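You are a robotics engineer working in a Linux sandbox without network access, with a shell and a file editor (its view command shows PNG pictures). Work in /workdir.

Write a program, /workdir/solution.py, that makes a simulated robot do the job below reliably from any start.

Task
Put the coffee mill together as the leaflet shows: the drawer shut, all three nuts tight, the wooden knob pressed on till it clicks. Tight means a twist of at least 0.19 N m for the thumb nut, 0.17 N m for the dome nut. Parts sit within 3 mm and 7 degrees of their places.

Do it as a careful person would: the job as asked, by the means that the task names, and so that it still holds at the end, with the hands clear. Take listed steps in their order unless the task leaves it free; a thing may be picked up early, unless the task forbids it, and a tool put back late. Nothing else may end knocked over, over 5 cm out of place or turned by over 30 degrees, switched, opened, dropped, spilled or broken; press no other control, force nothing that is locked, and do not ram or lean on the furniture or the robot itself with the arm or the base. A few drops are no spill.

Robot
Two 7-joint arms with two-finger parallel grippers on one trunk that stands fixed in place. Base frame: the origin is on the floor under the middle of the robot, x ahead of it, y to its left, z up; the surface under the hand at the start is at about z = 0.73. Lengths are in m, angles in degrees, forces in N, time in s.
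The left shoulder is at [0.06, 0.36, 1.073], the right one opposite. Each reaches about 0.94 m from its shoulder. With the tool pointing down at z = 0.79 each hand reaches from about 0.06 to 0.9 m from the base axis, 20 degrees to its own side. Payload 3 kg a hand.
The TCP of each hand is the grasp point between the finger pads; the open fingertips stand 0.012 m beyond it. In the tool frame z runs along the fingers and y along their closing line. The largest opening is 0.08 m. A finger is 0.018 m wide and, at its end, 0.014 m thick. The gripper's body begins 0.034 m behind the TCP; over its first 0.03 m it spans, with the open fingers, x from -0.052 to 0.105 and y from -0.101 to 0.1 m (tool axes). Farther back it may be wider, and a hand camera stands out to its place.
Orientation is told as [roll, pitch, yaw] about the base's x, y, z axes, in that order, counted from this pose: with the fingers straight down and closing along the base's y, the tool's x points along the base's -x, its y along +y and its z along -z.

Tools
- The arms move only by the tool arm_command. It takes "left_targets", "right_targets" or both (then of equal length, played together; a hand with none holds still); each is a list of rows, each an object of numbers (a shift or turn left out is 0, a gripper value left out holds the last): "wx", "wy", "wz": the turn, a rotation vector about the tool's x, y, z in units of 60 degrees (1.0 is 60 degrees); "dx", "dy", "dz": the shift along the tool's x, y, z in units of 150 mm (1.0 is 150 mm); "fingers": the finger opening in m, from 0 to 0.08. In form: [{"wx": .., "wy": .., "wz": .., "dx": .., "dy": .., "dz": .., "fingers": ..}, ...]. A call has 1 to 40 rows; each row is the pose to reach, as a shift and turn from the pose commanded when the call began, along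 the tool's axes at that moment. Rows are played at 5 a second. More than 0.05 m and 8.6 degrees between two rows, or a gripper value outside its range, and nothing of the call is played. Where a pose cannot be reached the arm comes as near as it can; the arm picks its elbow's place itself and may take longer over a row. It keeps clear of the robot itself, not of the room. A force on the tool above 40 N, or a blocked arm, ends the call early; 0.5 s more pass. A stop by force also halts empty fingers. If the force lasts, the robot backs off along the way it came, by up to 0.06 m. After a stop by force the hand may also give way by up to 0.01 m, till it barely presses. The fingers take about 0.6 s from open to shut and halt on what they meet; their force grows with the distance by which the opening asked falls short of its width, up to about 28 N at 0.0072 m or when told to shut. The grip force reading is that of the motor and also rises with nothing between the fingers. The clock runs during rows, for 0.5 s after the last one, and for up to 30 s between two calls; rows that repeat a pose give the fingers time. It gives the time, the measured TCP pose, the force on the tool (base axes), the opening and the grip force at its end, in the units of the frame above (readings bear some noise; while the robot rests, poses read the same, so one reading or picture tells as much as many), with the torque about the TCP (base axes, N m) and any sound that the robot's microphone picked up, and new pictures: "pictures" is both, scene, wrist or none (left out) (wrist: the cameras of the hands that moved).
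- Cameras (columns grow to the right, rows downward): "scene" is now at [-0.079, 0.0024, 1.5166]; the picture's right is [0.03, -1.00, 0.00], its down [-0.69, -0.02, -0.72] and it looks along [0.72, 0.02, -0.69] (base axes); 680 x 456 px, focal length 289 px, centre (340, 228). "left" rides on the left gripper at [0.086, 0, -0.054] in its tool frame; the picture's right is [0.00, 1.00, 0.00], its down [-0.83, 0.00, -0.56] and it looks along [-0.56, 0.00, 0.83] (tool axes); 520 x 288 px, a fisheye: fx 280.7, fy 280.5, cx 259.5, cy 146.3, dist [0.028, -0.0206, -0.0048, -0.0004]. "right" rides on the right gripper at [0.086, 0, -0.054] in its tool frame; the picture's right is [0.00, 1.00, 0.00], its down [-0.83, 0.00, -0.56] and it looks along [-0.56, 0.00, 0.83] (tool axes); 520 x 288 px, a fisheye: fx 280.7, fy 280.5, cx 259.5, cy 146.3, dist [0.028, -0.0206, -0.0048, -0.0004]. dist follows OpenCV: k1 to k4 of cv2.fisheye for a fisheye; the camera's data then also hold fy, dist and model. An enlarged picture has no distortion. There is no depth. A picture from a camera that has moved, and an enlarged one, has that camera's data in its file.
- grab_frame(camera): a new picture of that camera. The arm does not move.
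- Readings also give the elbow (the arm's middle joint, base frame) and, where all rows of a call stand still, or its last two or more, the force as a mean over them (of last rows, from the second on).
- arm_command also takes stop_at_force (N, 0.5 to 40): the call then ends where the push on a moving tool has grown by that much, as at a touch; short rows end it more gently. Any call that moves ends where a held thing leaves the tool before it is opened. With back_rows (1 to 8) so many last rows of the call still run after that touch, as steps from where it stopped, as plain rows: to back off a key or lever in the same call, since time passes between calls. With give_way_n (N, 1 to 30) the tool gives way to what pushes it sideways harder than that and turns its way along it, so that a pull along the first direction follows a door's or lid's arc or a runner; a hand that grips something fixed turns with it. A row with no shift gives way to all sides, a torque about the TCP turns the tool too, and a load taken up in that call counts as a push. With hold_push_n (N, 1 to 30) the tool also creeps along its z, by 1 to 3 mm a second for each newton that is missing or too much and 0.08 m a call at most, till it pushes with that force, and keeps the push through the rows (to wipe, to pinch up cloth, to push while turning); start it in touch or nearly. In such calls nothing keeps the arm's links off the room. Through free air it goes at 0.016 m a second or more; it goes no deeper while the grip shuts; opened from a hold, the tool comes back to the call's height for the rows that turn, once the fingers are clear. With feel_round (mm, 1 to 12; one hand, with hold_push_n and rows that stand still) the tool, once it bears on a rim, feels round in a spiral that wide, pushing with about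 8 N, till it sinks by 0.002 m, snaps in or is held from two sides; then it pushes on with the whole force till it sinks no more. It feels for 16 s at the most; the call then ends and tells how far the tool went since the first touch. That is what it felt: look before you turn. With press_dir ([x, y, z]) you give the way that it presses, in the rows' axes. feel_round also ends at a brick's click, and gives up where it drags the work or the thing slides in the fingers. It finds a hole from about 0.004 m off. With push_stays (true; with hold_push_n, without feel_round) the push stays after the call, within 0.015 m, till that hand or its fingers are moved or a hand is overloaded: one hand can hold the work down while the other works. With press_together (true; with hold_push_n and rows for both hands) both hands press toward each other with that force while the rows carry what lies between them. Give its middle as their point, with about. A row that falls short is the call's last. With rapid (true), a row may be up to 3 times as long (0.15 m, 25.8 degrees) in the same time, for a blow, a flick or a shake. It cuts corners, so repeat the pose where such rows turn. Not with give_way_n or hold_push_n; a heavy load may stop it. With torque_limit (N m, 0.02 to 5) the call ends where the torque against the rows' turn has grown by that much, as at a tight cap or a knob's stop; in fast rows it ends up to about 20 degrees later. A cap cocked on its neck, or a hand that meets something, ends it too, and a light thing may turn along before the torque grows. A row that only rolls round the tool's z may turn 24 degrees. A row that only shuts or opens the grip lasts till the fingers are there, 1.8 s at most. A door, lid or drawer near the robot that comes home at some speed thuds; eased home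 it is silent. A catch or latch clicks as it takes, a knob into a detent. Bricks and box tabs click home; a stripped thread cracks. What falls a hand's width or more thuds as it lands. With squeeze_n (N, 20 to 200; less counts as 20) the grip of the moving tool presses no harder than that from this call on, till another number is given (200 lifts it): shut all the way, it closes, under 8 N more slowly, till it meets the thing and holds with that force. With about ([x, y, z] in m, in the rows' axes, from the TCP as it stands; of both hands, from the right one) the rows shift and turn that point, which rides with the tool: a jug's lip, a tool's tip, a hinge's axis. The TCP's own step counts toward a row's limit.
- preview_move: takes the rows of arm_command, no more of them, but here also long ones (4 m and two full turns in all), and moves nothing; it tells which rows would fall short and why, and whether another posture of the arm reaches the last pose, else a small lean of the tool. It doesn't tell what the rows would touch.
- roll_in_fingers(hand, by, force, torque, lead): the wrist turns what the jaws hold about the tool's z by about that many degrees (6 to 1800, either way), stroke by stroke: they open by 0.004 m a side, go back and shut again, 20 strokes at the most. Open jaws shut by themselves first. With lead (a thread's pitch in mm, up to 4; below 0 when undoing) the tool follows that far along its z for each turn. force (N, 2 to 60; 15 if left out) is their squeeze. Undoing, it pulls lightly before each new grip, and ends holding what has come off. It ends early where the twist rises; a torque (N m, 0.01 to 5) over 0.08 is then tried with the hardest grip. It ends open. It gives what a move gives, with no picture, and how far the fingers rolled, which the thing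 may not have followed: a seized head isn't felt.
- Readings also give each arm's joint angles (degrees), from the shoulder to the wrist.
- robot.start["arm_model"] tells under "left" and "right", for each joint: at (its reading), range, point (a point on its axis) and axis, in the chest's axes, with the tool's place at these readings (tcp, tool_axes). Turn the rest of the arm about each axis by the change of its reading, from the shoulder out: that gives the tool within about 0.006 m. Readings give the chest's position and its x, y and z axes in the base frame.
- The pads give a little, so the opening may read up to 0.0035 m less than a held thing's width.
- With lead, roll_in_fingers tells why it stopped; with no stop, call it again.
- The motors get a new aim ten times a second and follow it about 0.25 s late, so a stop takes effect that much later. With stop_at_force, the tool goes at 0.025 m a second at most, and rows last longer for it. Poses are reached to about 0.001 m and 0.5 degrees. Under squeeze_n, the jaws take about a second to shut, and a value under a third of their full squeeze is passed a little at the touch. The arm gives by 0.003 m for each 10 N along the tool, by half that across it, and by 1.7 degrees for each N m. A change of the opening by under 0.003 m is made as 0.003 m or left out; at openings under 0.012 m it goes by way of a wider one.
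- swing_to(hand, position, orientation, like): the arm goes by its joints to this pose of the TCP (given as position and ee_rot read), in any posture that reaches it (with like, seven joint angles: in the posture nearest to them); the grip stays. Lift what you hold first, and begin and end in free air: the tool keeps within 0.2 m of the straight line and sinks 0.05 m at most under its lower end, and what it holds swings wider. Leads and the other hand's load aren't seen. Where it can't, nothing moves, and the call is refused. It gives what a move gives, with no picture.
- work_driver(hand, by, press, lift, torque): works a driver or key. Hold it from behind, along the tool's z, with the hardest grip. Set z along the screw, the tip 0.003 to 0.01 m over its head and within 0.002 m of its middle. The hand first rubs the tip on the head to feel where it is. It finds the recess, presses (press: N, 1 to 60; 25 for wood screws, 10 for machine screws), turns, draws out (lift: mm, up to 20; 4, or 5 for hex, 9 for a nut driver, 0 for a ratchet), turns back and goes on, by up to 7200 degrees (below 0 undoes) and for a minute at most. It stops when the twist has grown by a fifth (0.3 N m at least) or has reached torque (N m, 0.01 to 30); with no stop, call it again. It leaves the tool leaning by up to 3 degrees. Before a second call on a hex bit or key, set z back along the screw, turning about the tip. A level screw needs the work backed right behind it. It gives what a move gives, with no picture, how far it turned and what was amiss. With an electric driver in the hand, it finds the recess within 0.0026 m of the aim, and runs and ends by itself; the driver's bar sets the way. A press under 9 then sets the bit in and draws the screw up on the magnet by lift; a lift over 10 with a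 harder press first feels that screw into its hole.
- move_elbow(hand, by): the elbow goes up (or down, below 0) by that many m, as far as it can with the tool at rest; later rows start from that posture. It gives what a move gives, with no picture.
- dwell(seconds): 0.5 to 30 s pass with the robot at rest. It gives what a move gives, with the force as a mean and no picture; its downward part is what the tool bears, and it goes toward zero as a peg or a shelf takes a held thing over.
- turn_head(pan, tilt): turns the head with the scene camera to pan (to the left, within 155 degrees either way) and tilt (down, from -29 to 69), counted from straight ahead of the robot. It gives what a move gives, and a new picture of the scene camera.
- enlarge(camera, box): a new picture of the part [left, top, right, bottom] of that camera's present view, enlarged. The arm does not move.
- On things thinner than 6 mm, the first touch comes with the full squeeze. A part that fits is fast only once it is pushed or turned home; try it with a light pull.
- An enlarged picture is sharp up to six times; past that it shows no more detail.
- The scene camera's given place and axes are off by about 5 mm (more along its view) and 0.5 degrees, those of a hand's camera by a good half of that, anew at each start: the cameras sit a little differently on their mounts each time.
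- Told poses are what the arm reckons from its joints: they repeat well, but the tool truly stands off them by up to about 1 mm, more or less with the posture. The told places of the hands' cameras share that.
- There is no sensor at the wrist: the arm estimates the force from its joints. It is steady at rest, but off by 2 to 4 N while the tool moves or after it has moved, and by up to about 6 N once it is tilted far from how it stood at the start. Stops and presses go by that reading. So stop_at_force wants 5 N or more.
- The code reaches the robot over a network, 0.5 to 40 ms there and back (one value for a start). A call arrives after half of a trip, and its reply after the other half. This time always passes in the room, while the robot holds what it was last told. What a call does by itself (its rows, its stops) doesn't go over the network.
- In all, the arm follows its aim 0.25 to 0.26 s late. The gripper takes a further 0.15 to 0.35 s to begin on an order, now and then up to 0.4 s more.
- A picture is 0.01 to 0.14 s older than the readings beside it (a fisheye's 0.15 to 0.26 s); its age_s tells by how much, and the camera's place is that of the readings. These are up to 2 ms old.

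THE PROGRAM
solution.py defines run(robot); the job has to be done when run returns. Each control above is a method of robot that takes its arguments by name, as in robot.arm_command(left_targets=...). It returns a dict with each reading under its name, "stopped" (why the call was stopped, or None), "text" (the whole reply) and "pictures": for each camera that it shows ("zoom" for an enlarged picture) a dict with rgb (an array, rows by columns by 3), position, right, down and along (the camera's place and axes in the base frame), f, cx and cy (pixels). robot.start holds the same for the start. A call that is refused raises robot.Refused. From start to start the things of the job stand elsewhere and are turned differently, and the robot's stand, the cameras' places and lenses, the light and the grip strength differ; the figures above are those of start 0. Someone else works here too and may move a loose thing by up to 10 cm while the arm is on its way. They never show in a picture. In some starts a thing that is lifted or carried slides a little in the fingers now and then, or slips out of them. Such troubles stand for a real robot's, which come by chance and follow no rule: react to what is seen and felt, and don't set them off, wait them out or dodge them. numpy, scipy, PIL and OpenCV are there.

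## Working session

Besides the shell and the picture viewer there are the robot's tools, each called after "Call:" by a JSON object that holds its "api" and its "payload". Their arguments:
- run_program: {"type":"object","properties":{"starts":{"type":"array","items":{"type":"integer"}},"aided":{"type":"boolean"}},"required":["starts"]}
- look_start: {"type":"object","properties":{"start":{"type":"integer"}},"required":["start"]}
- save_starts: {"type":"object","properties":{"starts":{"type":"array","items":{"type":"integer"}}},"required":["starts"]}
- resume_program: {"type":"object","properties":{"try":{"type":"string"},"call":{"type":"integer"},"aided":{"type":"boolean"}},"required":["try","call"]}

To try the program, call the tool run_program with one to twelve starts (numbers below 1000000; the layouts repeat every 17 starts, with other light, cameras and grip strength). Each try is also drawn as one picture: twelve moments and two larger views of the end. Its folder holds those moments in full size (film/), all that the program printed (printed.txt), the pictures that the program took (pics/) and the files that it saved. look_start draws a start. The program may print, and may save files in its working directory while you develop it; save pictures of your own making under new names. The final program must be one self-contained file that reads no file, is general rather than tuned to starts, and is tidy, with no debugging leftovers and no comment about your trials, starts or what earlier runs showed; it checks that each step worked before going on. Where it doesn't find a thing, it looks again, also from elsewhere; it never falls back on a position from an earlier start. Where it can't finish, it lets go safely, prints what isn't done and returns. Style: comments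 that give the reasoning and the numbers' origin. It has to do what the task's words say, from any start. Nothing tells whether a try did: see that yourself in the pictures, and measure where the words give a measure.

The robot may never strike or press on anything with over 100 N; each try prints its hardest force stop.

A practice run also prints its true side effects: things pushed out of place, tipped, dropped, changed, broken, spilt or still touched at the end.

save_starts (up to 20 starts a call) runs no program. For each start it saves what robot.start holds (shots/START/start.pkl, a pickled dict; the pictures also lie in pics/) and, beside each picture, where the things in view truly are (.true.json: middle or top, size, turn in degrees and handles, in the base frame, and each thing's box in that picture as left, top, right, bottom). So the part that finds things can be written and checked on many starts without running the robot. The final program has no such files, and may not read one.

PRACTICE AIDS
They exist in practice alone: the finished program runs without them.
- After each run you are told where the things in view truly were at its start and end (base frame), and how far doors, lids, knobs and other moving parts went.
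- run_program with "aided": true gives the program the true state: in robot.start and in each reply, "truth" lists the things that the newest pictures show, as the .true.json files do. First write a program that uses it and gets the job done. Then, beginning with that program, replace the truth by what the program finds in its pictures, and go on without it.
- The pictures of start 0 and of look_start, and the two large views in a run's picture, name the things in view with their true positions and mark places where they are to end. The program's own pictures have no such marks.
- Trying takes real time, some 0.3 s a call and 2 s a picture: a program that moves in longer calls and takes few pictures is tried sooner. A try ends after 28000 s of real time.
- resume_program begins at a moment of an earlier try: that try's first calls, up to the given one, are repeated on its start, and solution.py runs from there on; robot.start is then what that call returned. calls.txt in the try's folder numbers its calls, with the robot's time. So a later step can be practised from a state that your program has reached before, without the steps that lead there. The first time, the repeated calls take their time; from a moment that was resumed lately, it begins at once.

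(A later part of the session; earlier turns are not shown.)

```bash
cd /workdir; wc -l src/*.py; ls dev; ls runs | tail -20
```

```text
     6 src/00_head.py
   246 src/10_geom.py
    75 src/20_parts.py
   121 src/30_view.py
    88 src/40_fit.py
   131 src/45_find.py
   232 src/50_hand.py
   318 src/60_bench.py
   268 src/70_handling.py
   210 src/80_mill.py
   343 src/85_steps.py
    19 src/90_run.py
  2057 total
M15.pkl
c1.py
c2.py
c3.py
c4.py
common.py
d1.py
d2.py
dbg.py
dims.py
e1.py
e2.py
e3.py
e4.py
e5.py
e6.py
f1.py
joint.py
k1.py
lg.sh
lib0.py
m1.py
m10.py
m2.py
m3.py
m4.py
m5.py
m6.py
m7.py
m8.py
m9.py
mL.npy
mL2.npy
mR.npy
mk.sh
off.py
p1.py
p2.py
s1.py
s2.py
s3.py
s4.py
s5.py
s6.py
sheet.py
t1.py
x1.py
x10.py
x11.py
x12.py
x13.py
x14.py
x15.py
x16.py
x17.py
x18.py
x19.py
x2.py
x20.py
x21.py
x3.py
x4.py
x5.py
x6.py
x7.py
x8.py
x9.py
044_start0
044_start1
044_start10
044_start11
044_start13
044_start2
044_start4
044_start5
044_start6
044_start7
044_start8
044_start9
045_start0
045_start10
045_start11
045_start13
045_start15
045_start5
045_start6
045_start8
```

```bash
cd /workdir; cat src/00_head.py src/10_geom.py src/20_parts.py
```

```text
import cv2
import numpy as np
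from scipy.spatial.transform import Rotation

MM = 0.001
UP = np.array([0.0, 0.0, 1.0])


# ------------------------------------------------------------------ geometry

def turn(vector):
    """Rotation matrix of a rotation vector in degrees."""
    return Rotation.from_rotvec(np.asarray(vector, float), degrees=True).as_matrix()


def yawed(angle):
    return turn(UP * angle)


def turn_vector(matrix):
    return Rotation.from_matrix(matrix).as_rotvec(degrees=True)


def wrap(angle, period=360.0):
    return (angle + period / 2) % period - period / 2


def unit(vector):
    return vector / np.maximum(np.linalg.norm(vector, axis=-1, keepdims=True), 1e-12)


def heading(vector):
    return np.degrees(np.arctan2(vector[1], vector[0]))


def flat(vector):
    """Length of a vector as seen from above."""
    return float(np.hypot(vector[0], vector[1]))


def grid(*axes):
    """Every combination of the values along the axes, a row each."""
    return np.stack(np.meshgrid(*axes, indexing="ij"), axis=-1).reshape(-1, len(axes))


class Pose:
    """A frame: its origin p and its axes R (columns), in the frame it is given in."""

    def __init__(self, p=(0, 0, 0), R=None):
        self.p = np.array(p, float)
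        self.R = np.eye(3) if R is None else np.array(R, float)

    def __matmul__(self, other):
        return Pose(self.at(other.p), self.R @ other.R)

    def at(self, points):
        return np.asarray(points, float) @ self.R.T + self.p

    def local(self, points):
        return (np.asarray(points, float) - self.p) @ self.R

    def inverse(self):
        return Pose(-self.R.T @ self.p, self.R.T)

    def shifted(self, shift):
        return Pose(self.p + shift, self.R)

    def raised(self, height):
        return self.shifted(UP * height)

    def nudged(self, change):
        """Shifted by change[:3] and turned about its origin by change[3:] degrees."""
        return Pose(self.p + change[:3], turn(change[3:]) @ self.R)

    def swung(self, vector, pivot):
        """Turned about the point pivot."""
        R = turn(vector)
        return Pose(pivot + R @ (self.p - pivot), R @ self.R)

    @property
    def yaw(self):
        return heading(self.R[:, 0])

    @property
    def tilt(self):
        return float(np.degrees(np.arccos(np.clip(self.R[2, 2], -1, 1))))


def upright(p, yaw=0.0):
    return Pose(p, yawed(yaw))


# -------------------------------------------------------------- solid models
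# A part is a list of simple bodies, added or cut away in turn, in mm. They give
# the edges that a camera should see and tell which of them are hidden.

SKIN = 0.2  # mm; a ray that only grazes a body is not hidden by it


def block_distance(aside, above):
    """From points to a block, given how far they lie beyond its sides and its ends; below 0 inside it."""
    return np.hypot(np.maximum(aside, 0), np.maximum(above, 0)) + np.minimum(np.maximum(aside, above), 0)


class Round:
    """A turned body: rows of (z, radius), from the bottom up.

    rims: the rows that show as sharp circles (all if None).
    """

    def __init__(self, rows, at=(0, 0), rims=None, cut=False, frame=None, outline=True):
        self.z, self.r = np.array(rows, float).T
        self.rims = range(len(rows)) if rims is None else rims
        self.cut, self.outline = cut, outline and not cut
        self.frame = frame or Pose([at[0], at[1], 0])

    def inside(self, points):
        x, y, z = self.frame.local(points).T
        skin = -SKIN if self.cut else SKIN
        within = (z > self.z[0] + skin) & (z < self.z[-1] - skin)
        return within & (np.hypot(x, y) < np.interp(z, self.z, self.r) - skin)

    def distance(self, points):
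        """Pins count as 24 mm thick, so that they cannot pass between the points that stand for a hand."""
        x, y, z = self.frame.local(points).T[..., None]
        radii = np.maximum(np.maximum(self.r[:-1], self.r[1:]), 12)
        return block_distance(np.hypot(x, y) - radii, np.maximum(self.z[:-1] - z, z - self.z[1:])).min(axis=1)

    def edges(self, eye, spacing):
        eye = self.frame.local(eye)
        points, tangents = [np.zeros((0, 3))], [np.zeros((0, 3))]
        # Outward normals (radial, upward) of the foot, the flanks and the top.
        faces = np.vstack([(0, -1), np.c_[np.diff(self.z), -np.diff(self.r)], (0, 1)])
        for k in range(len(self.z)) if self.outline else self.rims:
            count = 2 * int(max(4, np.pi * round(self.r[k]) / spacing))
            a = np.arange(count) * 2 * np.pi / count
            if k not in self.rims:  # a soft bend shows only where one of its faces is turned away
                sight = np.c_[eye[0] * np.cos(a) + eye[1] * np.sin(a) - self.r[k], 0 * a + eye[2] - self.z[k]]
                a = a[(sight @ faces[k]) * (sight @ faces[k + 1]) < 0]
            points.append(np.c_[self.r[k] * np.cos(a), self.r[k] * np.sin(a), 0 * a + self.z[k]])
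            tangents.append(np.c_[-np.sin(a), np.cos(a), 0 * a])
        for k in range(len(self.z) - 1 if self.outline else 0):
            dz, dr = self.z[k + 1] - self.z[k], self.r[k + 1] - self.r[k]
            if dz < 0.05:
                continue
            count = int(max(1, round(np.hypot(dz, dr)) / spacing))
            s = (np.arange(count) + 0.5) / count
            z, r = self.z[k] + s * dz, self.r[k] + s * dr
            # The outline is where the surface normal is square to the line of sight.
            cosine = (r + dr / dz * (eye[2] - z)) / max(flat(eye), 1e-6)
            z, r, off = (v[abs(cosine) < 1] for v in (z, r, np.arccos(np.clip(cosine, -1, 1))))
            for a in np.radians(heading(eye)) + off, np.radians(heading(eye)) - off:
                points.append(np.c_[r * np.cos(a), r * np.sin(a), z])
                normal = np.c_[np.cos(a), np.sin(a), np.full(len(a), -dr / dz)]
                tangents.append(unit(np.cross(normal, eye - points[-1])))
        return self.frame.at(np.vstack(points)), np.vstack(tangents) @ self.frame.R.T


class Prism:
    """A convex polygon (anticlockwise) drawn up from z0 to z1.

    show: its sharp edges - b(ottom), t(op), u(pright); sides: which sides have them.
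    """

    def __init__(self, corners, z0, z1, show="btu", sides=None, cut=False):
        self.corners = np.array(corners, float)
        self.steps = np.roll(self.corners, -1, axis=0) - self.corners
        self.z0, self.z1, self.show, self.cut = z0, z1, show, cut
        self.sides = range(len(corners)) if sides is None else sides

    def inside(self, points):
        return np.maximum(*self.beyond(points)) < (SKIN if self.cut else -SKIN)

    def distance(self, points):
        return block_distance(*self.beyond(points))

    def beyond(self, points):
        outward = unit(np.c_[self.steps[:, 1], -self.steps[:, 0]])
        aside = outward @ points[:, :2].T - np.sum(self.corners * outward, axis=1, keepdims=True)
        return aside.max(axis=0), np.maximum(self.z0 - points[:, 2], points[:, 2] - self.z1)

    def edges(self, eye, spacing):
        lines = []
        for k in self.sides:
            corner, step = self.corners[k], self.steps[k]
            lines += [((*corner, z), (*step, 0)) for key, z in (("b", self.z0), ("t", self.z1)) if key in self.show]
            lines += [((*corner, self.z0), (0, 0, self.z1 - self.z0))] * ("u" in self.show)
        points, tangents = [np.zeros((0, 3))], [np.zeros((0, 3))]
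        for start, step in np.array(lines, float):
            count = int(max(2, round(np.linalg.norm(step)) / spacing))
            points.append(start + np.outer((np.arange(count) + 0.5) / count, step))
            tangents.append(np.tile(unit(step), (count, 1)))
        return np.vstack(points), np.vstack(tangents)


def box(x0, x1, y0, y1, z0, z1, **options):
    return Prism([(x0, y0), (x1, y0), (x1, y1), (x0, y1)], z0, z1, **options)


def slab(half, z0, z1, **options):
    return box(-half, half, -half, half, z0, z1, **options)


def bore(radius, z0, z1, **options):
    return Round([(z0, radius), (z1, radius)], cut=True, **options)


class Shape:
    """spacing: mm between the edge points that stand for it."""

    def __init__(self, spacing, *bodies):
        self.spacing, self.bodies = spacing, bodies
        corners = np.vstack([self.edges(eye)[0] for eye in np.eye(3)[:2]])
        self.low, self.high = corners.min(axis=0), corners.max(axis=0)
        self.middle = (self.low + self.high) / 2
        self.radius = float(np.linalg.norm(corners - self.middle, axis=1).max())
        self.girth = float(np.linalg.norm(corners[:, :2], axis=1).max())  # about its z axis
        self.round = bool(self.girth < 1.1 * min(*self.high[:2], *-self.low[:2]))
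        self.hull = corners[::max(1, len(corners) // 150)]

    def distance(self, points):
        """From the nearest of the points to the shape, its hollows filled; below 0 inside it."""
        rough = np.linalg.norm(points - np.clip(points, self.low, self.high), axis=1)
        if rough.min() > 40 * MM:
            return float(rough.min())
        near = points[rough <= 50 * MM] / MM
        return min(50, *(float(body.distance(near).min()) for body in self.bodies if not body.cut)) * MM

    def edges(self, eye, thin=1.0):
        found = [body.edges(eye / MM, self.spacing * thin) for body in self.bodies]
        return np.vstack([f[0] for f in found]) * MM, np.vstack([f[1] for f in found])

    def inside(self, points):
        solid = np.zeros(len(points), bool)
        for body in self.bodies:
            solid = solid & ~body.inside(points / MM) if body.cut else solid | body.inside(points / MM)
        return solid

    def hides(self, points, eye):
        """Which of the points the shape hides from the eye (all in its own frame)."""
        rays = eye - points
        # The stretch of each ray that lies in the box round the shape, probed at 60 places.
        with np.errstate(divide="ignore", invalid="ignore"):
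            ends = (np.array([self.low - MM, self.high + MM])[:, None] - points) / rays
        first = np.maximum(ends.min(axis=0).max(axis=1), 0.6 * MM / np.linalg.norm(rays, axis=1))
        last = np.minimum(ends.max(axis=0).min(axis=1), 1)
        hidden = first < last
        if hidden.any():
            along = np.linspace(first[hidden], last[hidden], 60).T
            probes = points[hidden, None] + along[..., None] * rays[hidden, None]
            hidden[hidden] = self.inside(probes.reshape(-1, 3)).reshape(along.shape).any(axis=1)
        return hidden


# ------------------------------------------------------------------ the parts
# Sizes in mm, measured in enlarged pictures. Each frame has its origin in the middle
# of the part's foot, z up, as the part stands on the table and later in the mill.

STUDS = {"near": (-50.0, 50.0), "far": (50.0, -50.0)}  # the case's x runs from front to back
STUD = [(85, 3), (100, 3), (101, 2)]
CRANK_THROW = 92.4
EAR = 70.7  # half the studs' diagonal

CASE = Shape(
    3.0,
    slab(73.5, 0.6, 7, show="b"),
    slab(64.8, 10, 76.5, show="u"),
    slab(69, 76.5, 84.7, show="bt"),
    box(-64.8, 57, -55, 55, 10, 54, cut=True, show="tu", sides=[0, 3]),
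    bore(21.9, 76.5, 85.1, rims=[1]),
    *(Round(STUD, at, rims=[2]) for at in STUDS.values()))

# The drawer's origin is behind its front panel, x pointing into the case.
DRAWER = Shape(
    2.5,
    box(0, 114.1, -54.35, 54.35, 0, 38, sides=[0, 1, 2]),
    box(-7.9, 0, -58.8, 58.8, 0, 45.5),
    box(0, 109.1, -49.35, 49.35, 4, 38, cut=True, show="t", sides=[0, 1, 2]),
    Round([(0, 4.7), (9, 4.7), (9, 8.6), (16.6, 8.6)], rims=[], frame=Pose([-7.9, 0, 23.4], turn([0, -90, 0]))))

RING_BURR = Shape(1.5, Round([(0, 21), (16, 21), (16, 26.85), (24, 26.85)], rims=[0, 3]), bore(17.8, 0, 24, rims=[1]))

CONE_BURR = Shape(
    1.0,
    Round([(0, 15.2), (4, 15.2), (25.5, 8), (25.5, 5), (95, 5), (96, 4.1)], rims=[0, 2]),
    Round([(96, 3.6), (103.3, 3.6)], rims=[], outline=False),
    Round([(103.3, 2.5), (113, 2.5), (114, 1.5)], rims=[2]))
# The square for the crank, near the top of the cone burr's spindle.
SQUARE = Shape(0.35, slab(3.1, 96, 102.8), Round([(102.8, 2.5), (114, 2.5)], rims=[], outline=False))

# The hopper's x runs along the bridge, its y along the ears.
HOPPER = Shape(
    1.5,
    Round([(0, 34), (9, 34), (9, 24.7), (20, 32.6), (24, 33.8), (42, 39.1)], rims=[0, 1, 5]),
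    Round([(12, 20), (42, 36.45)], cut=True, rims=[1]),
    box(-10.9, 10.9, -EAR, EAR, 0, 4.9, show="bt", sides=[1, 3]),
    *(Round([(0, 10.9), (4.9, 10.9)], (0, y), rims=[]) for y in (-EAR, EAR)),
    *(bore(3.5, 0, 4.9, at=(0, y), rims=[1]) for y in (-EAR, EAR)),
    Prism([(-38.4, -6), (-3, -15.2), (3, -15.2), (38.4, -6), (38.4, 6), (3, 15.2), (-3, 15.2), (-38.4, 6)],
          42, 47, show="t"),
    bore(8.05, 42, 47, rims=[1]))

THUMB_NUT = Shape(0.8, Round([(0, 6.6), (12.4, 6.6), (12.4, 12.1), (21.7, 12.1)], rims=[0, 2, 3]))
BUSH = Shape(0.8, Round([(0, 7.25), (5, 7.25), (5, 11), (13, 11)], rims=[0, 2, 3]), bore(5.27, 0, 13, rims=[1]))
SETTING_RING = Shape(1.0, Round([(0, 17.1), (8, 17.1)]), bore(5.27, 0, 8, rims=[1]))
COLLAR = Shape(0.7, Round([(0, 8.9), (9.8, 8.9)]), bore(5.27, 0, 10, rims=[1]))

# The crank's origin is under its square hole, the pin toward -y.
CRANK = Shape(
    1.2,
    Round([(0, 10.4), (8.3, 10.4)], rims=[]),
    Prism([(-9.3, -5.5), (-5.7, -97), (-2.9, -100.7), (2.9, -100.7), (5.7, -97), (9.3, -5.5)],
          0, 8.3, show="bt", sides=range(5)),
    slab(3.43, 0, 8.3, cut=True, show="t"),
    Round([(8.3, 3.9), (25, 3.9), (26.3, 2.8)], (0, -CRANK_THROW), rims=[2]))

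DOME_NUT = Shape(0.8, Round([(0, 8), (7.8, 8), (7.8, 12.3), (17.6, 12.3), (21.5, 7.1), (23, 2)], rims=[0, 2, 3]))
KNOB = Shape(1.0, Round([(0.3, 8.75), (8, 8.75), (12, 9.5), (17, 11.4), (22, 13.3), (27, 14.2), (32, 13.8),
                         (36, 12.3), (39, 9), (40, 4)], rims=[0]))


def gripper_shape(gap):
    """Palm and fingers in the hand's frame, a little oversize: they only serve to mask what they hide."""
    half = gap / 2 / MM - 0.5
    fingers = [box(-11, 11, *sorted((side * half, side * (half + thick))), low, high)
               for side in (1, -1) for thick, low, high in ((16, -13, 8), (28, 8, 34))]
    return Shape(8.0, box(-20, 20, -101, 101, 33, 60), *fingers)
```

```bash
cd /workdir; cat src/30_view.py src/40_fit.py src/45_find.py
```

```text
# ------------------------------------------------------------------ pictures

def told_camera(picture):
    u, _, v = np.linalg.svd(np.column_stack([picture[key] for key in ("right", "down", "along")]))
    return Pose(picture["position"], u @ v)


class View:
    """An enlarged (so undistorted) picture with its camera's pose.

    screens: (shape, pose) of things that may stand in front of what is sought.
    """

    def __init__(self, picture, camera, screens=()):
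        self.rgb, self.camera = picture["rgb"], camera
        self.f, self.centre = picture["f"], np.array([picture["cx"], picture["cy"]])
        self.screens = list(screens)
        # Logarithms make edges as strong in shade as in light. Steel mirrors the table
        # and differs from it more in hue than in brightness, so hue counts double.
        r, g, b = cv2.split(np.log(self.rgb.astype(np.float32) + 12))
        self.tones = cv2.merge([(r + g + b) / 3, 2 * (r - g), 1.2 * (b - g)])
        self.maps = {}
        # Grain differs from camera to camera; this much blur brings its slopes down to 0.012.
        slopes = np.diff(cv2.GaussianBlur(self.tones, (0, 0), 1)[::4, ::2], axis=1)
        self.least_blur = float(np.clip(np.median(np.linalg.norm(slopes, axis=2)) / 0.012, 1, 3))

    def project(self, points):
        seen = self.camera.local(points)
        return self.centre + self.f * seen[..., :2] / seen[..., 2:] - 0.5

    def ground(self, pixels, z):
        """Where the rays through these pixels meet the level z."""
        rays = (np.asarray(pixels, float) + 0.5 - self.centre) / self.f
        rays = np.concatenate([rays, np.ones_like(rays[..., :1])], axis=-1) @ self.camera.R.T
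        return self.camera.p + rays * ((z - self.camera.p[2]) / rays[..., 2:])

    def scale(self, point):
        """Pixels to the metre at a point."""
        return self.f / self.camera.local(point)[2]

    def across(self, shape, pose, other):
        """How far two poses of a shape differ across the line of sight; along it, one view is 3 mm off at times."""
        points = pose.at(shape.hull)
        pixels = self.project(points) - self.project(other.at(shape.hull))
        return float(np.max(np.linalg.norm(pixels, axis=1) * self.camera.local(points)[:, 2]) / self.f)

    def holds(self, pixels, border=3):
        return np.all((pixels > border) & (pixels < np.array(self.rgb.shape[1::-1]) - 1 - border), axis=-1)

    def sample(self, pixels, blur):
        """The blurred tones at a table of pixels."""
        left, top = np.maximum(pixels.min(axis=(0, 1)) - 3 * blur, 0).astype(int)
        right, bottom = (pixels.max(axis=(0, 1)) + 3 * blur + 2).astype(int)
        smooth = cv2.GaussianBlur(self.tones[top:bottom, left:right], (0, 0), blur)
        return cv2.remap(smooth, (pixels - (left, top)).astype(np.float32), None, cv2.INTER_LINEAR,
                         borderMode=cv2.BORDER_REPLICATE)

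    def outline(self, shape, pose, thin=1.0):
        """The shape's edges that show here: points in its frame, their pixels and normals."""
        eye = pose.local(self.camera.p)
        points, tangents = shape.edges(eye, thin)
        shown = self.holds(self.project(pose.at(points)))
        shown[shown] = ~shape.hides(points[shown], eye)
        for other, place in self.screens:
            if other is not shape:
                shown[shown] = ~other.hides(place.local(pose.at(points[shown])), place.local(self.camera.p))
        points, tangents = points[shown], tangents[shown]
        pixels = self.project(pose.at(points))
        way = unit(self.project(pose.at(points + 0.1 * MM * tangents)) - pixels)
        return points, pixels, np.c_[-way[:, 1], way[:, 0]]

    def find_edges(self, pixels, normals, reach, blur):
        """The likeliest edge along each normal: its offset in pixels and its strength."""
        blur = max(blur, self.least_blur)
        steps = np.arange(-np.ceil(reach) - 2, np.ceil(reach) + 3)
        lines = pixels[:, None] + steps[:, None] * normals[:, None]
        aside = 1.5 * blur * np.c_[normals[:, 1], -normals[:, 0]][:, None]
        profile = sum(np.split(self.sample(np.vstack([lines - aside, lines, lines + aside]), blur), 3)) / 3
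        slope = np.linalg.norm(profile[:, 2:] - profile[:, :-2], axis=2) * blur
        left, mid, right = slope[:, :-2], slope[:, 1:-1], slope[:, 2:]
        steps = steps[2:-2]
        merit = np.sqrt(mid) * (mid >= left) * (mid > right) * np.exp(-(steps / reach) ** 2)
        rows, best = np.arange(len(pixels)), merit.argmax(axis=1)
        left, mid, right = left[rows, best], mid[rows, best], right[rows, best]
        between = 0.5 * (right - left) / np.maximum(2 * mid - left - right, 1e-6)
        return steps[best] + np.clip(between, -0.5, 0.5), mid * (merit[rows, best] > 0)

    def edge_maps(self, slack):
        """For 8 directions of its normal: how surely (0 to 255) an edge runs within `slack` pixels."""
        slack = int(max(1, round(slack)))
        if slack not in self.maps:
            blur = self.least_blur + slack / 4
            smooth = cv2.GaussianBlur(self.tones, (0, 0), blur)
            dx, dy = (cv2.Sobel(smooth, cv2.CV_32F, k, 1 - k, scale=blur / 4) for k in (1, 0))
            slopes = [np.linalg.norm(dx * float(np.cos(a)) + dy * float(np.sin(a)), axis=2)
                      for a in np.arange(8) * np.pi / 8]
            disc = cv2.getStructuringElement(cv2.MORPH_ELLIPSE, (2 * slack + 1,) * 2)
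            # An edge is steep across and level along; 0.08 is that of steel on the table.
            maps = [np.clip((slopes[k] - 1.5 * slopes[k - 4]) / 0.08, 0, 1) for k in range(8)]
            self.maps = {slack: np.stack([cv2.dilate(np.uint8(255 * np.sqrt(m)), disc) for m in maps])}
        return self.maps[slack]

    def match(self, shape, pose, shifts, slack):
        """How well the shape's outline lies on edges (0 to 1), for each of these shifts of it."""
        points, _, normals = self.outline(shape, pose, thin=max(1.0, shape.radius / MM / shape.spacing / 12))
        if len(points) < 12:
            return np.zeros(len(shifts))
        maps = self.edge_maps(slack * self.scale(pose.at(shape.middle)))
        ways = np.round(np.arctan2(normals[:, 1], normals[:, 0]) * 8 / np.pi).astype(int) % 8
        pixels = np.round(self.project(pose.at(points) + shifts[:, None])).astype(int)
        seen = self.holds(pixels, 0)
        pixels[~seen] = 0
        return (maps[ways, pixels[..., 1], pixels[..., 0]] * seen).mean(axis=1) / 255

    def settle(self, shape, pose, within):
        """The pose, shifted level by up to so many mm, at which the shape lies best on edges."""
        steps = np.arange(-within, within + 0.1) * MM
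        shifts = grid(steps, steps, [0])
        return pose.shifted(shifts[self.match(shape, pose, shifts, 0.7 * MM).argmax()])


# ------------------------------------------------------------- fitting models

class Fit:
    """pose: where the shape is; support: in each view, the share of its edges found there."""

    def __init__(self, pose, support, mount):
        self.pose, self.support, self.mount = pose, support, mount
        # A true fit finds 0.7 to 0.95 of the edges, less in glare or grain; a false one 0.15 to 0.3.
        self.sure = min(support) > 0.4 and np.mean(support) > 0.5


def fit_shape(views, shape, pose, spread, reach, mount_spread=(0,) * 6):
    """Moves a shape till its edges lie on those of the pictures.

    spread: how far the pose may be off (x, y, z in mm, three turns in degrees; 0 holds it).
    reach: mm within which edges are first sought; it narrows to 0.4 mm.
    mount_spread: the same for the camera on its mount, which is then fitted too.
    """
    spread = np.r_[spread, mount_spread].astype(float)
    cameras = [view.camera for view in views]
    moved, mount, support = np.zeros(12), Pose(), [0.0] * len(views)
    rounds = int(np.ceil(np.log(max(reach, 0.4) / 0.4) / np.log(1.5)))
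    for reach in [reach, *np.geomspace(reach, 0.4, rounds + 1)]:
        slopes, gaps, weights, owners = [], [], [], []
        for k, view in enumerate(views):
            view.camera = cameras[k] @ mount
            points, pixels, normals = view.outline(shape, pose)
            if len(points) < 8:
                continue
            points = pose.at(points)
            seen = view.camera.local(points)
            scale = view.f / seen[:, 2] * MM
            fine = scale.mean()
            offset, strength = view.find_edges(pixels, normals, max(reach * fine, 2.5), reach * fine / 6)
            # How far each edge point goes along its normal for each mm or degree of change.
            pull = np.c_[normals, -np.sum(normals * seen[:, :2], axis=1) / seen[:, 2]]
            push = pull @ view.camera.R.T
            slopes.append(np.c_[push, np.radians(np.cross((points - pose.p) / MM, push)),
                                -pull, -np.radians(np.cross(seen / MM, pull))])
            gaps.append(offset / scale)
            # Grain makes edges up to 0.015 strong. A picture counts as 30 points good to a pixel.
            weights.append(np.clip((strength - 0.015) / 0.08, 0, 1) * min(1, 30 / len(points)) * min(fine, 16) ** 2)
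            owners.append(np.c_[np.full(len(points), k), strength, np.maximum(0.3, 1.5 / scale)])
        if not slopes:
            break
        slopes, gaps, weights = np.vstack(slopes) * spread, np.concatenate(gaps), np.concatenate(weights)
        step = np.zeros(12)
        for _ in range(8):
            trust = weights / (1 + ((slopes @ step - gaps) / max(0.12, reach / 4)) ** 2)
            step = np.linalg.solve(slopes.T @ (slopes * trust[:, None]) + np.eye(12), slopes.T @ (trust * gaps) - moved)
        moved += step
        change = step * spread * np.tile([MM, MM, MM, 1, 1, 1], 2)
        pose, mount = pose.nudged(change[:6]), mount @ Pose().nudged(change[6:])
        owner, strength, near = np.vstack(owners).T
        found = (abs(slopes @ step - gaps) < near) & (strength > 0.025)
        support = [float(found[owner == k].mean()) if (owner == k).any() else 0.0 for k in range(len(views))]
    for view, camera in zip(views, cameras):
        view.camera = camera
    return Fit(pose, support, mount)


def best_fit(views, shape, guesses, shifts, spread, reach=3, tries=1):
    """Fits a shape from those of the guesses, each with that one of the shifts, at which it lies best on edges."""
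    scores = np.array([sum(view.match(shape, pose, shifts, 0.4 * reach * MM) for view in views) for pose in guesses])
    starts = [guesses[k].shifted(shifts[scores[k].argmax()]) for k in np.argsort(-scores.max(axis=1))[:tries]]
    return max((fit_shape(views, shape, start, spread, reach) for start in starts), key=lambda fit: sum(fit.support))


def fit_mount(views, shape, pose):
    """Fits a shape that stands on the table, and with it the camera's place on its mount, which may be 10 mm off."""
    steps = np.arange(-18, 19, 2) * MM
    guesses = [pose.swung(UP * angle, pose.at(shape.middle)) for angle in ([0] if shape.round else [-2, 0, 2])]
    fits = [best_fit([view], shape, guesses, grid(steps, steps, steps), (3, 3, 3, 0, 0, 2), 4) for view in views]
    # The shape's own error is the same in all views in the base's axes, the camera's in the camera's.
    shares = np.array([np.c_[np.eye(3)[:, :2], view.camera.R] for view in views])
    shifts = np.array([fit.pose.p - pose.p for fit in fits])
    trust = np.array([fit.support for fit in fits]) ** 2
    for _ in range(5):
        errors = np.linalg.lstsq(np.vstack(shares * trust[..., None]), np.concatenate(shifts * trust), rcond=None)[0]
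        trust = 1 / np.hypot(1, np.linalg.norm(shares @ errors - shifts, axis=1, keepdims=True) / MM)
    rough = Pose(-errors[2:])
    for view in views:
        view.camera = view.camera @ rough
    start = upright(pose.p + [*errors[:2], 0], fits[trust.argmax()].pose.yaw)
    fit = fit_shape(views, shape, start, (4, 4, 0, 0.1, 0.1, 3), 3, (3, 3, 4, 0.4, 0.4, 0.4))
    return Fit(fit.pose, fit.support, rough @ fit.mount)


# ------------------------------------------------------------- finding things

TABLE = 0.73
# Hues (red and blue against green, as in View.tones), counted from the table's.
HUES = np.array([(0, 0), (0.13, 0.15), (0.75, -0.2), (0.3, -0.5)])
PLAIN, STEEL, WOOD, BRASS, GLARE, TAKEN = range(6)  # copper counts as wood


def in_sight(view, points, things):
    """Which of the points are neither in nor behind one of the things."""
    free = np.ones(len(points), bool)
    for shape, pose in things:
        free[free] = ~shape.hides(pose.local(points[free]), pose.local(view.camera.p))
    return free


class Plan(View):
    """Views from one place, joined into one that looks straight down on the table from corner low to high."""

    def __init__(self, tiles, low, high, step=0.5 * MM):
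        self.low, self.high, self.source, self.gripper = low, high, tiles[0].camera, tiles[0].screens
        low, high = low - (0.02, 0.1), high + (0.05, 0.1)  # tall things lean out of the area
        eye = self.source.p
        camera, f = Pose(eye, [[0, -1, 0], [-1, 0, 0], [0, 0, -1]]), (eye[2] - TABLE) / step
        size, centre = np.round((high - low)[::-1] / step).astype(int).tolist(), (high - eye[:2])[::-1] / step

        def lens(f, centre):
            return np.array([[f, 0, centre[0] - 0.5], [0, f, centre[1] - 0.5], [0, 0, 1]])

        total = weight = 0
        for tile in tiles:
            warp = lens(f, centre) @ camera.R.T @ tile.camera.R @ np.linalg.inv(lens(tile.f, tile.centre))
            inward = [np.minimum(np.arange(n), np.arange(n)[::-1]) for n in tile.rgb.shape[:2]]
            share = cv2.warpPerspective(np.minimum.outer(*inward).astype(np.float32) ** 2, warp, size)[..., None]
            total, weight = total + share * cv2.warpPerspective(tile.rgb, warp, size), weight + share
        rgb, seen = total / np.maximum(weight, 1), weight[..., 0] > 1
        rgb[~seen] = np.median(rgb[seen], axis=0)
        super().__init__({"rgb": rgb.astype(np.uint8), "f": f, "cx": centre[0], "cy": centre[1]}, camera, self.gripper)
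        self.least_blur = max(tile.least_blur for tile in tiles)
        # The table fills most of the view. Lamps of different colour tint it, so its hue is taken patch by patch.
        tones = cv2.GaussianBlur(self.tones, (0, 0), 2)
        hues = tones[..., 1:] - np.median(tones[seen][::50, 1:], axis=0)
        bare = (np.linalg.norm(hues[::10, ::10], axis=2, keepdims=True) < 0.15).astype(np.float32)
        sums = cv2.GaussianBlur(np.dstack([hues[::10, ::10] * bare, bare]), (0, 0), 6)
        hues -= cv2.resize(sums[..., :2] / (sums[..., 2:] + 0.01), size)
        self.hues = np.uint8(np.argmin([np.linalg.norm(hues - hue, axis=2) for hue in np.float32(HUES)], axis=0))
        self.hues[tones[..., 0] > np.log(215)] = GLARE
        self.materials = self.hues

    def remount(self, mount):
        """Takes a correction of the camera's place on the hand into account."""
        self.camera = self.source @ mount @ self.source.inverse() @ self.camera
        self.source = self.source @ mount

    def screen(self, things):
        """Marks what is explained by things already known."""
        self.screens, self.materials = self.gripper + things, self.hues.copy()
        for shape, pose in things:
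            outline = cv2.convexHull(self.project(pose.at(shape.hull)).round().astype(np.int32))
            cv2.fillConvexPoly(self.materials, outline, TAKEN)
            cv2.polylines(self.materials, [outline], True, TAKEN, 12)

    def pick(self, image, pixels):
        columns, rows = np.clip(pixels.round().astype(int), 0, np.array(image.shape[::-1]) - 1).T
        return image[rows, columns]

    def shows(self, shape, pose):
        """Whether most of a shape would be in view at this pose."""
        middle = pose.at(shape.middle)[:2]
        return ((self.low < middle) & (middle < self.high)).all() and \
            in_sight(self, pose.at(shape.hull[::4]), self.screens).mean() > 0.55

    def hue_merit(self, part, pose):
        """From 0 to 1: whether the part's hue lies within its outline, and the table's round it."""
        corners = self.project(pose.at(part.shape.hull))
        margin = 8 * MM * self.scale(pose.p)
        pixels = grid(*np.linspace(corners.min(axis=0) - margin, corners.max(axis=0) + margin, 24).T)
        seen = self.pick(self.materials, pixels)
        pixels, seen = pixels[seen < GLARE], seen[seen < GLARE]
        around = in_sight(self, self.ground(pixels, TABLE - MM), [(part.shape, pose)])
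        if around.all() or not around.any():
            return 0.0
        alike, bare = np.mean(seen[~around] == part.material), np.mean(seen[around] == PLAIN)
        return min(1, 0.2 + alike / part.cover) * min(1, 0.1 + 1.2 * bare)

    def rate(self, part, pose, reach):
        """Fits a part near a pose on the table: (merit from 0 to 1, pose)."""
        # The camera's height is some mm off, which shows as a height of the thing.
        fit = fit_shape([self], part.shape, pose, (reach, reach, 3, 0, 0, 3), reach)
        fit = fit_shape([self], part.shape, fit.pose, (2, 2, 6, 0, 0, 3), 1)
        pose = Pose(self.ground(self.project(fit.pose.p), pose.p[2]), fit.pose.R)
        return fit.support[0] * self.hue_merit(part, pose) * self.shows(part.shape, pose), pose

    def peaks(self, part, rest, yaws, slack):
        """Poses on the table at which a part's outline lies on edges, as (score, pose)."""
        shape, middle, found = part.shape, rest.at(part.shape.middle), []
        places = grid(*(np.arange(a, b, 1.4 * slack) for a, b in zip(self.low, self.high)), [TABLE + middle[2]])
        # Only where enough of its hue lies round its top.
        window = int(min((shape.high - shape.low)[:2]) * self.scale(places[0]))
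        alike = (self.materials == part.material) | (self.materials == GLARE)
        density = cv2.blur(alike.astype(np.float32), (window, window))
        top = middle[2] if len(yaws) == 1 else 0
        places = places[self.pick(density, self.project(places + UP * top)) > 0.45 * part.cover]
        screens, self.screens = self.screens, []
        while len(places):  # a shape shows about the same edges over 0.15 m
            near = (abs(places - places[0]) < [0.15, 0.12, 1]).all(axis=1)
            centre = places[near].mean(axis=0)
            shifts, places = places[near] - centre, places[~near]
            for yaw in yaws:
                pose = upright(centre, yaw) @ rest.shifted(-middle)
                scores = self.match(shape, pose, shifts, slack)
                for _ in range(3 if len(yaws) == 1 else 1):
                    best = shifts[scores.argmax()]
                    found.append((scores.max(), pose.shifted(best)))
                    scores = scores * (np.linalg.norm(shifts - best, axis=1) > 0.6 * shape.girth)
        self.screens = screens
        return sorted(found, key=lambda row: -row[0])

    def seek(self, part, rest):
        """The likeliest poses of a part that rests on the table in this way, as (merit, pose)."""
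        shape = part.shape
        slack, yaws = max(1.2 * MM, shape.radius / 20), np.arange(0, 360, 5 if shape.radius > 30 * MM else 12)
        if shape is CASE:  # it is much the same from all sides; its front is the one that faces the robot
            yaws = np.arange(-45, 45, 5)
        elif shape.round and rest.tilt % 180 < 1:
            slack, yaws = 1.2 * MM, [0]
        starts = [(score * self.hue_merit(part, pose), pose) for score, pose in self.peaks(part, rest, yaws, slack)[:12]]
        starts = sorted((row for row in starts if row[0] > 0.3), key=lambda row: -row[0])
        return [self.rate(part, pose, 1.5 * slack / MM) for _, pose in starts[:4]]
```

```bash
cd /workdir; cat src/50_hand.py
```

```text
# ------------------------------------------------------------------ the hands
# A hand's frame is the tool's turned upside down: at the TCP, x away from the
# camera, y along the closing line, z up the fingers. Upright, it is the base's frame yawed.

TO_TOOL = np.array([-1.0, 1.0, -1.0])
# From shoulder to wrist the arm is 0.719 m long; it moves finely only short of that.
STRETCH, FULL_STRETCH = 0.695, 0.712
WIDE = 0.08  # the jaws' largest opening


class Trouble(Exception):
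    """Something did not go as planned."""


class Astray(Trouble):
    """A part is not where it was believed to be."""

    def __init__(self, part):
        super().__init__(f"the {part.name} was not where it should be")
        self.part = part


def lattice(x0, x1, y0, y1, z0, z1, step=14):
    """Points in a box (mm), near enough to each other that no part fits between them."""
    spans = (x0, x1), (y0, y1), (z0, z1)
    return grid(*(np.linspace(a, b, int(np.ceil(abs(b - a) / step)) + 1) for a, b in spans)) * MM


# The palm, the box on its front, the camera, the wrist and its bulge, as the other hand's camera sees them.
HAND_BODY = np.vstack([lattice(-20, 20, -101, 101, 34, 34), lattice(-26, 26, -101, 101, 62, 114, 26),
                       lattice(28, 52, -20, 20, 44, 84, 20), lattice(-108, -70, -14, 14, 42, 84, 21),
                       lattice(-48, 48, -48, 48, 110, 210, 32), lattice(-33, 33, -92, -70, 115, 155, 22)])


def hand_points(gap):
    half = gap / 2 / MM
    fingers = [lattice(-10, 10, side * half, side * (half + thick), low, high)
               for side in (1, -1) for thick, low, high in ((14, -12, 8), (26, 20, 34))]
    return np.vstack([HAND_BODY, *fingers])


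class Link:
    """The robot, with its latest readings and what it has heard."""

    def __init__(self, robot):
        self.robot, self.readings, self.sounds = robot, robot.start, ""

    def call(self, name, **arguments):
        try:
            reply = getattr(self.robot, name)(**arguments)
        except self.robot.Refused as refusal:
            raise Trouble(f"the robot refused a call ({refusal})") from None
        if "clock" in reply:
            self.readings = reply
        self.sounds += str(reply.get("heard") or "")
        return reply


def stance(point, yaw, lean=0.0):
    """A hand's pose; lean tips the fingers forward, away from the camera."""
    return Pose(point, yawed(yaw) @ turn([0, -lean, 0]))


class Hand:
    def __init__(self, link, side):
        self.link, self.side = link, side
        self.outward = 1 if side == "left" else -1
        self.shoulder = np.array([0.06, 0.36 * self.outward, 1.073])
        picture = link.robot.start["pictures"][side]
        self.lens = picture
        self.eye = self.told_eye = self.pose.inverse() @ told_camera(picture)
        self.aim = self.pose  # the pose last commanded, from which rows are counted
        self.part = self.grip = self.held = None  # what it holds, how, and that part's pose in the hand's frame

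    def read(self, name):
        return self.link.readings[f"{self.side}_{name}"]

    @property
    def pose(self):
        return Pose(self.read("position"), Rotation.from_euler("xyz", self.read("ee_rot"), degrees=True).as_matrix())

    @property
    def gap(self):
        return self.read("finger_gap")

    @property
    def load(self):
        return self.pose @ self.held

    def bearing(self, pose, above=0.0):
        """The hand's pose that has its load at this pose, or so many mm above it."""
        return (pose @ self.held.inverse()).raised(above * MM)

    def unwound(self, yaw):
        """The yaw within the full turn whose middle is that of the last joint, 70 degrees inward."""
        middle = -70 * self.outward
        return middle + wrap(yaw - middle)

    def split(self, pose):
        """An orientation as a yaw followed by a tilt."""
        tilt = unit(np.cross(UP, pose.R[:, 2])) * pose.tilt
        return self.unwound(heading((turn(-tilt) @ pose.R)[:, 0])), tilt

    def wrist(self, pose, bend=0.0):
        """The middle of the wrist: 207 mm up the tool, and 88 mm off it toward the forearm (see arm_model).

        bend: how high over the shoulder the forearm's line passes; 0 with the arm stretched.
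        """
        way = pose.local(self.shoulder + bend * UP) * [1, 1, 0]
        return pose.at(0.207 * UP + 0.088 * unit(way))

    def bends_to(self, pose, spare):
        """Whether the wrist takes a pose with the elbow up, with 11 degrees and so many more to spare.

        Where it does not, the arm swings its elbow aside, and there is a wall at the table's right end, at y = -0.6.
        """
        span = self.wrist(pose) - self.shoulder
        ahead, length = unit(span * [1, 1, 0]), min(np.linalg.norm(span), 0.719)
        # Forearm (0.393 m) and upper arm (0.327 m) make a triangle with the span; the elbow's crook adds 12 degrees.
        dip = np.arccos((0.393 ** 2 - 0.327 ** 2 + length ** 2) / (2 * 0.393 * length)) - np.arcsin(span[2] / length)
        dip, down = np.degrees(dip) + 12, np.degrees(np.arctan2(pose.R[2, 2], -pose.R[:, 2] @ ahead))
        slope = np.radians(min(dip, down - 20))
        roll = heading(ahead) - self.split(pose)[0]
        roll += wrap(heading((np.cos(slope) * ahead - np.sin(slope) * UP) @ pose.R) - roll)
        # The sixth joint lifts the fingers 33 degrees over the forearm's line; the seventh rolls from -119 to 209.
        return down > dip - 22 + spare and abs(roll * self.outward - 44) < 152 - spare

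    def reaches(self, pose, stretch=STRETCH, spare=0):
        """Whether the arm takes a pose, and keeps away from the wall and from the other hand's parking place."""
        wrist = self.wrist(pose)
        return (np.linalg.norm(wrist - self.shoulder) < stretch and wrist[1] > -0.45 + 2 * spare * MM
                and pose.p[1] * self.outward > -0.16 and self.bends_to(pose, spare))

    def between(self, start, goal, stride):
        """Poses from start to goal, within a row's limits: 50 mm and 8.6 degrees, or 24 of pure roll."""
        (yaw0, tilt0), (yaw1, tilt1) = self.split(start), self.split(goal)
        swing = np.hypot(yaw1 - yaw0, np.linalg.norm(tilt1 - tilt0))
        shift = np.linalg.norm(goal.p - start.p)
        rolls = shift < 1e-9 and max(start.tilt, goal.tilt) < 1e-4
        # A stop acts 0.25 s late and the arm gives 3 mm for 10 N: sinking 12 mm a row, a hit stays under 90 N.
        sink = (start.p[2] - goal.p[2]) / (12 * MM)
        count = int(np.ceil(max(shift / stride, sink, swing / (20 if rolls else 7.5)) - 1e-6))
        return [Pose(start.p + s * (goal.p - start.p),
                     turn(tilt0 + s * (tilt1 - tilt0)) @ yawed(yaw0 + s * (yaw1 - yaw0)))
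                for s in np.arange(1, count + 1) / count]

    def rows(self, poses, fingers=None):
        back, rows = self.aim.inverse(), []
        for pose in poses:
            step = back @ pose
            values = np.r_[step.p * TO_TOOL / 0.15, turn_vector(step.R) * TO_TOOL / 60]
            rows.append(dict(zip(("dx", "dy", "dz", "wx", "wy", "wz"), map(float, values))))
            if fingers is not None:
                rows[-1]["fingers"] = min(float(fingers), WIDE)
        return rows

    def go(self, *goals, stride=40 * MM, rest=0, fingers=None, **options):
        """Through the goals, then `rest` rows at the last one. Tells whether nothing stopped it."""
        poses, start = [], self.aim
        for goal in goals:
            poses += self.between(start, goal, stride)
            start = goal
        poses += [start] * rest
        while poses:
            batch, poses = poses[:40], poses[40:]
            reply = self.link.call("arm_command", **{self.side + "_targets": self.rows(batch, fingers)}, **options)
            self.aim = batch[-1]
            # A stop, a pose out of reach and a steady push all leave the aim where the hand is.
            if reply["stopped"] or "hold_push_n" in options or self.miss(self.aim)[0] > 6 * MM:
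                self.aim = self.pose
            if self.part and (self.gap < 1.5 * MM or "left the tool" in (reply["stopped"] or "")):
                raise Astray(self.unload())
            if reply["stopped"]:
                return False
        return True

    def raise_elbow(self):
        """Turns of the wrist walk the elbow sideways bit by bit, and there is a wall on the right."""
        ahead = unit((self.wrist(self.pose) - self.shoulder) * [1, 1, 0])
        if abs(np.cross(ahead, self.read("elbow") - self.shoulder)[2]) > 55 * MM:
            self.link.call("move_elbow", hand=self.side, by=0.2)

    def unload(self):
        part, self.part = self.part, None
        part.pose, part.held = self.load, False
        return part

    def trim(self, goal, point=(0, 0, 0), within=0.3 * MM):
        """Brings a point of the hand (given in its frame) to where the goal puts it, seen from above.

        The joints stick and then slip past their aim by a few tenths of a mm, so only
        part of the error is taken out at a time.
        """
        for _ in range(5):
            error = self.pose.at(point) - goal.at(point)
            if flat(error) < within:
                break
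            self.aim = self.aim.shifted(0.6 * error * [1, 1, 0])
            if not self.go(goal, rest=1):
                break

    def set_fingers(self, gap, rows=5, **options):
        return self.go(rest=rows, fingers=gap, **options)

    def miss(self, goal):
        """How far the hand is from a pose: m and degrees."""
        return (float(np.linalg.norm(goal.p - self.pose.p)),
                float(np.linalg.norm(turn_vector(goal.R @ self.pose.R.T))))

    def fisheye(self, points):
        seen = (self.pose @ self.eye).local(points)
        aside = np.linalg.norm(seen[:, :2], axis=1, keepdims=True)
        angle = np.minimum(np.arctan2(aside, seen[:, 2:]), 1.2)
        angle = angle * np.polyval([*self.lens["dist"][::-1], 1], angle ** 2)
        lens = self.lens
        return [lens["cx"], lens["cy"]] + [lens["f"], lens["fy"]] * angle * seen[:, :2] / np.maximum(aside, 1e-9)

    def look(self, middle, radius, screens=()):
        """An enlarged view of a ball of space. The hand must have rested: pictures lag by 0.26 s."""
        size = np.array(self.lens["rgb"].shape[1::-1])
        pixel = self.fisheye(np.array([middle]))[0]
        # Past six times (a box of 48 pixels) an enlargement gains nothing.
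        half = np.clip(self.lens["f"] * radius / np.linalg.norm(middle - self.pose.at(self.eye.p)), 24, 190)
        pixel = np.clip(pixel, 12, size - 12)
        corners = np.clip([pixel - half, pixel + half], 0, size).round().astype(int)
        picture = self.link.call("enlarge", camera=self.side, box=corners.ravel().tolist())["pictures"]["zoom"]
        # The camera's axes come with more digits than the hand's angles.
        hand = Pose(self.pose.p, told_camera(picture).R @ self.told_eye.R.T)
        own = [(gripper_shape(self.gap), Pose())] + ([(self.part.shape, self.held)] if self.part else [])
        return View(picture, hand @ self.eye, [*screens, *((shape, hand @ pose) for shape, pose in own)])
```

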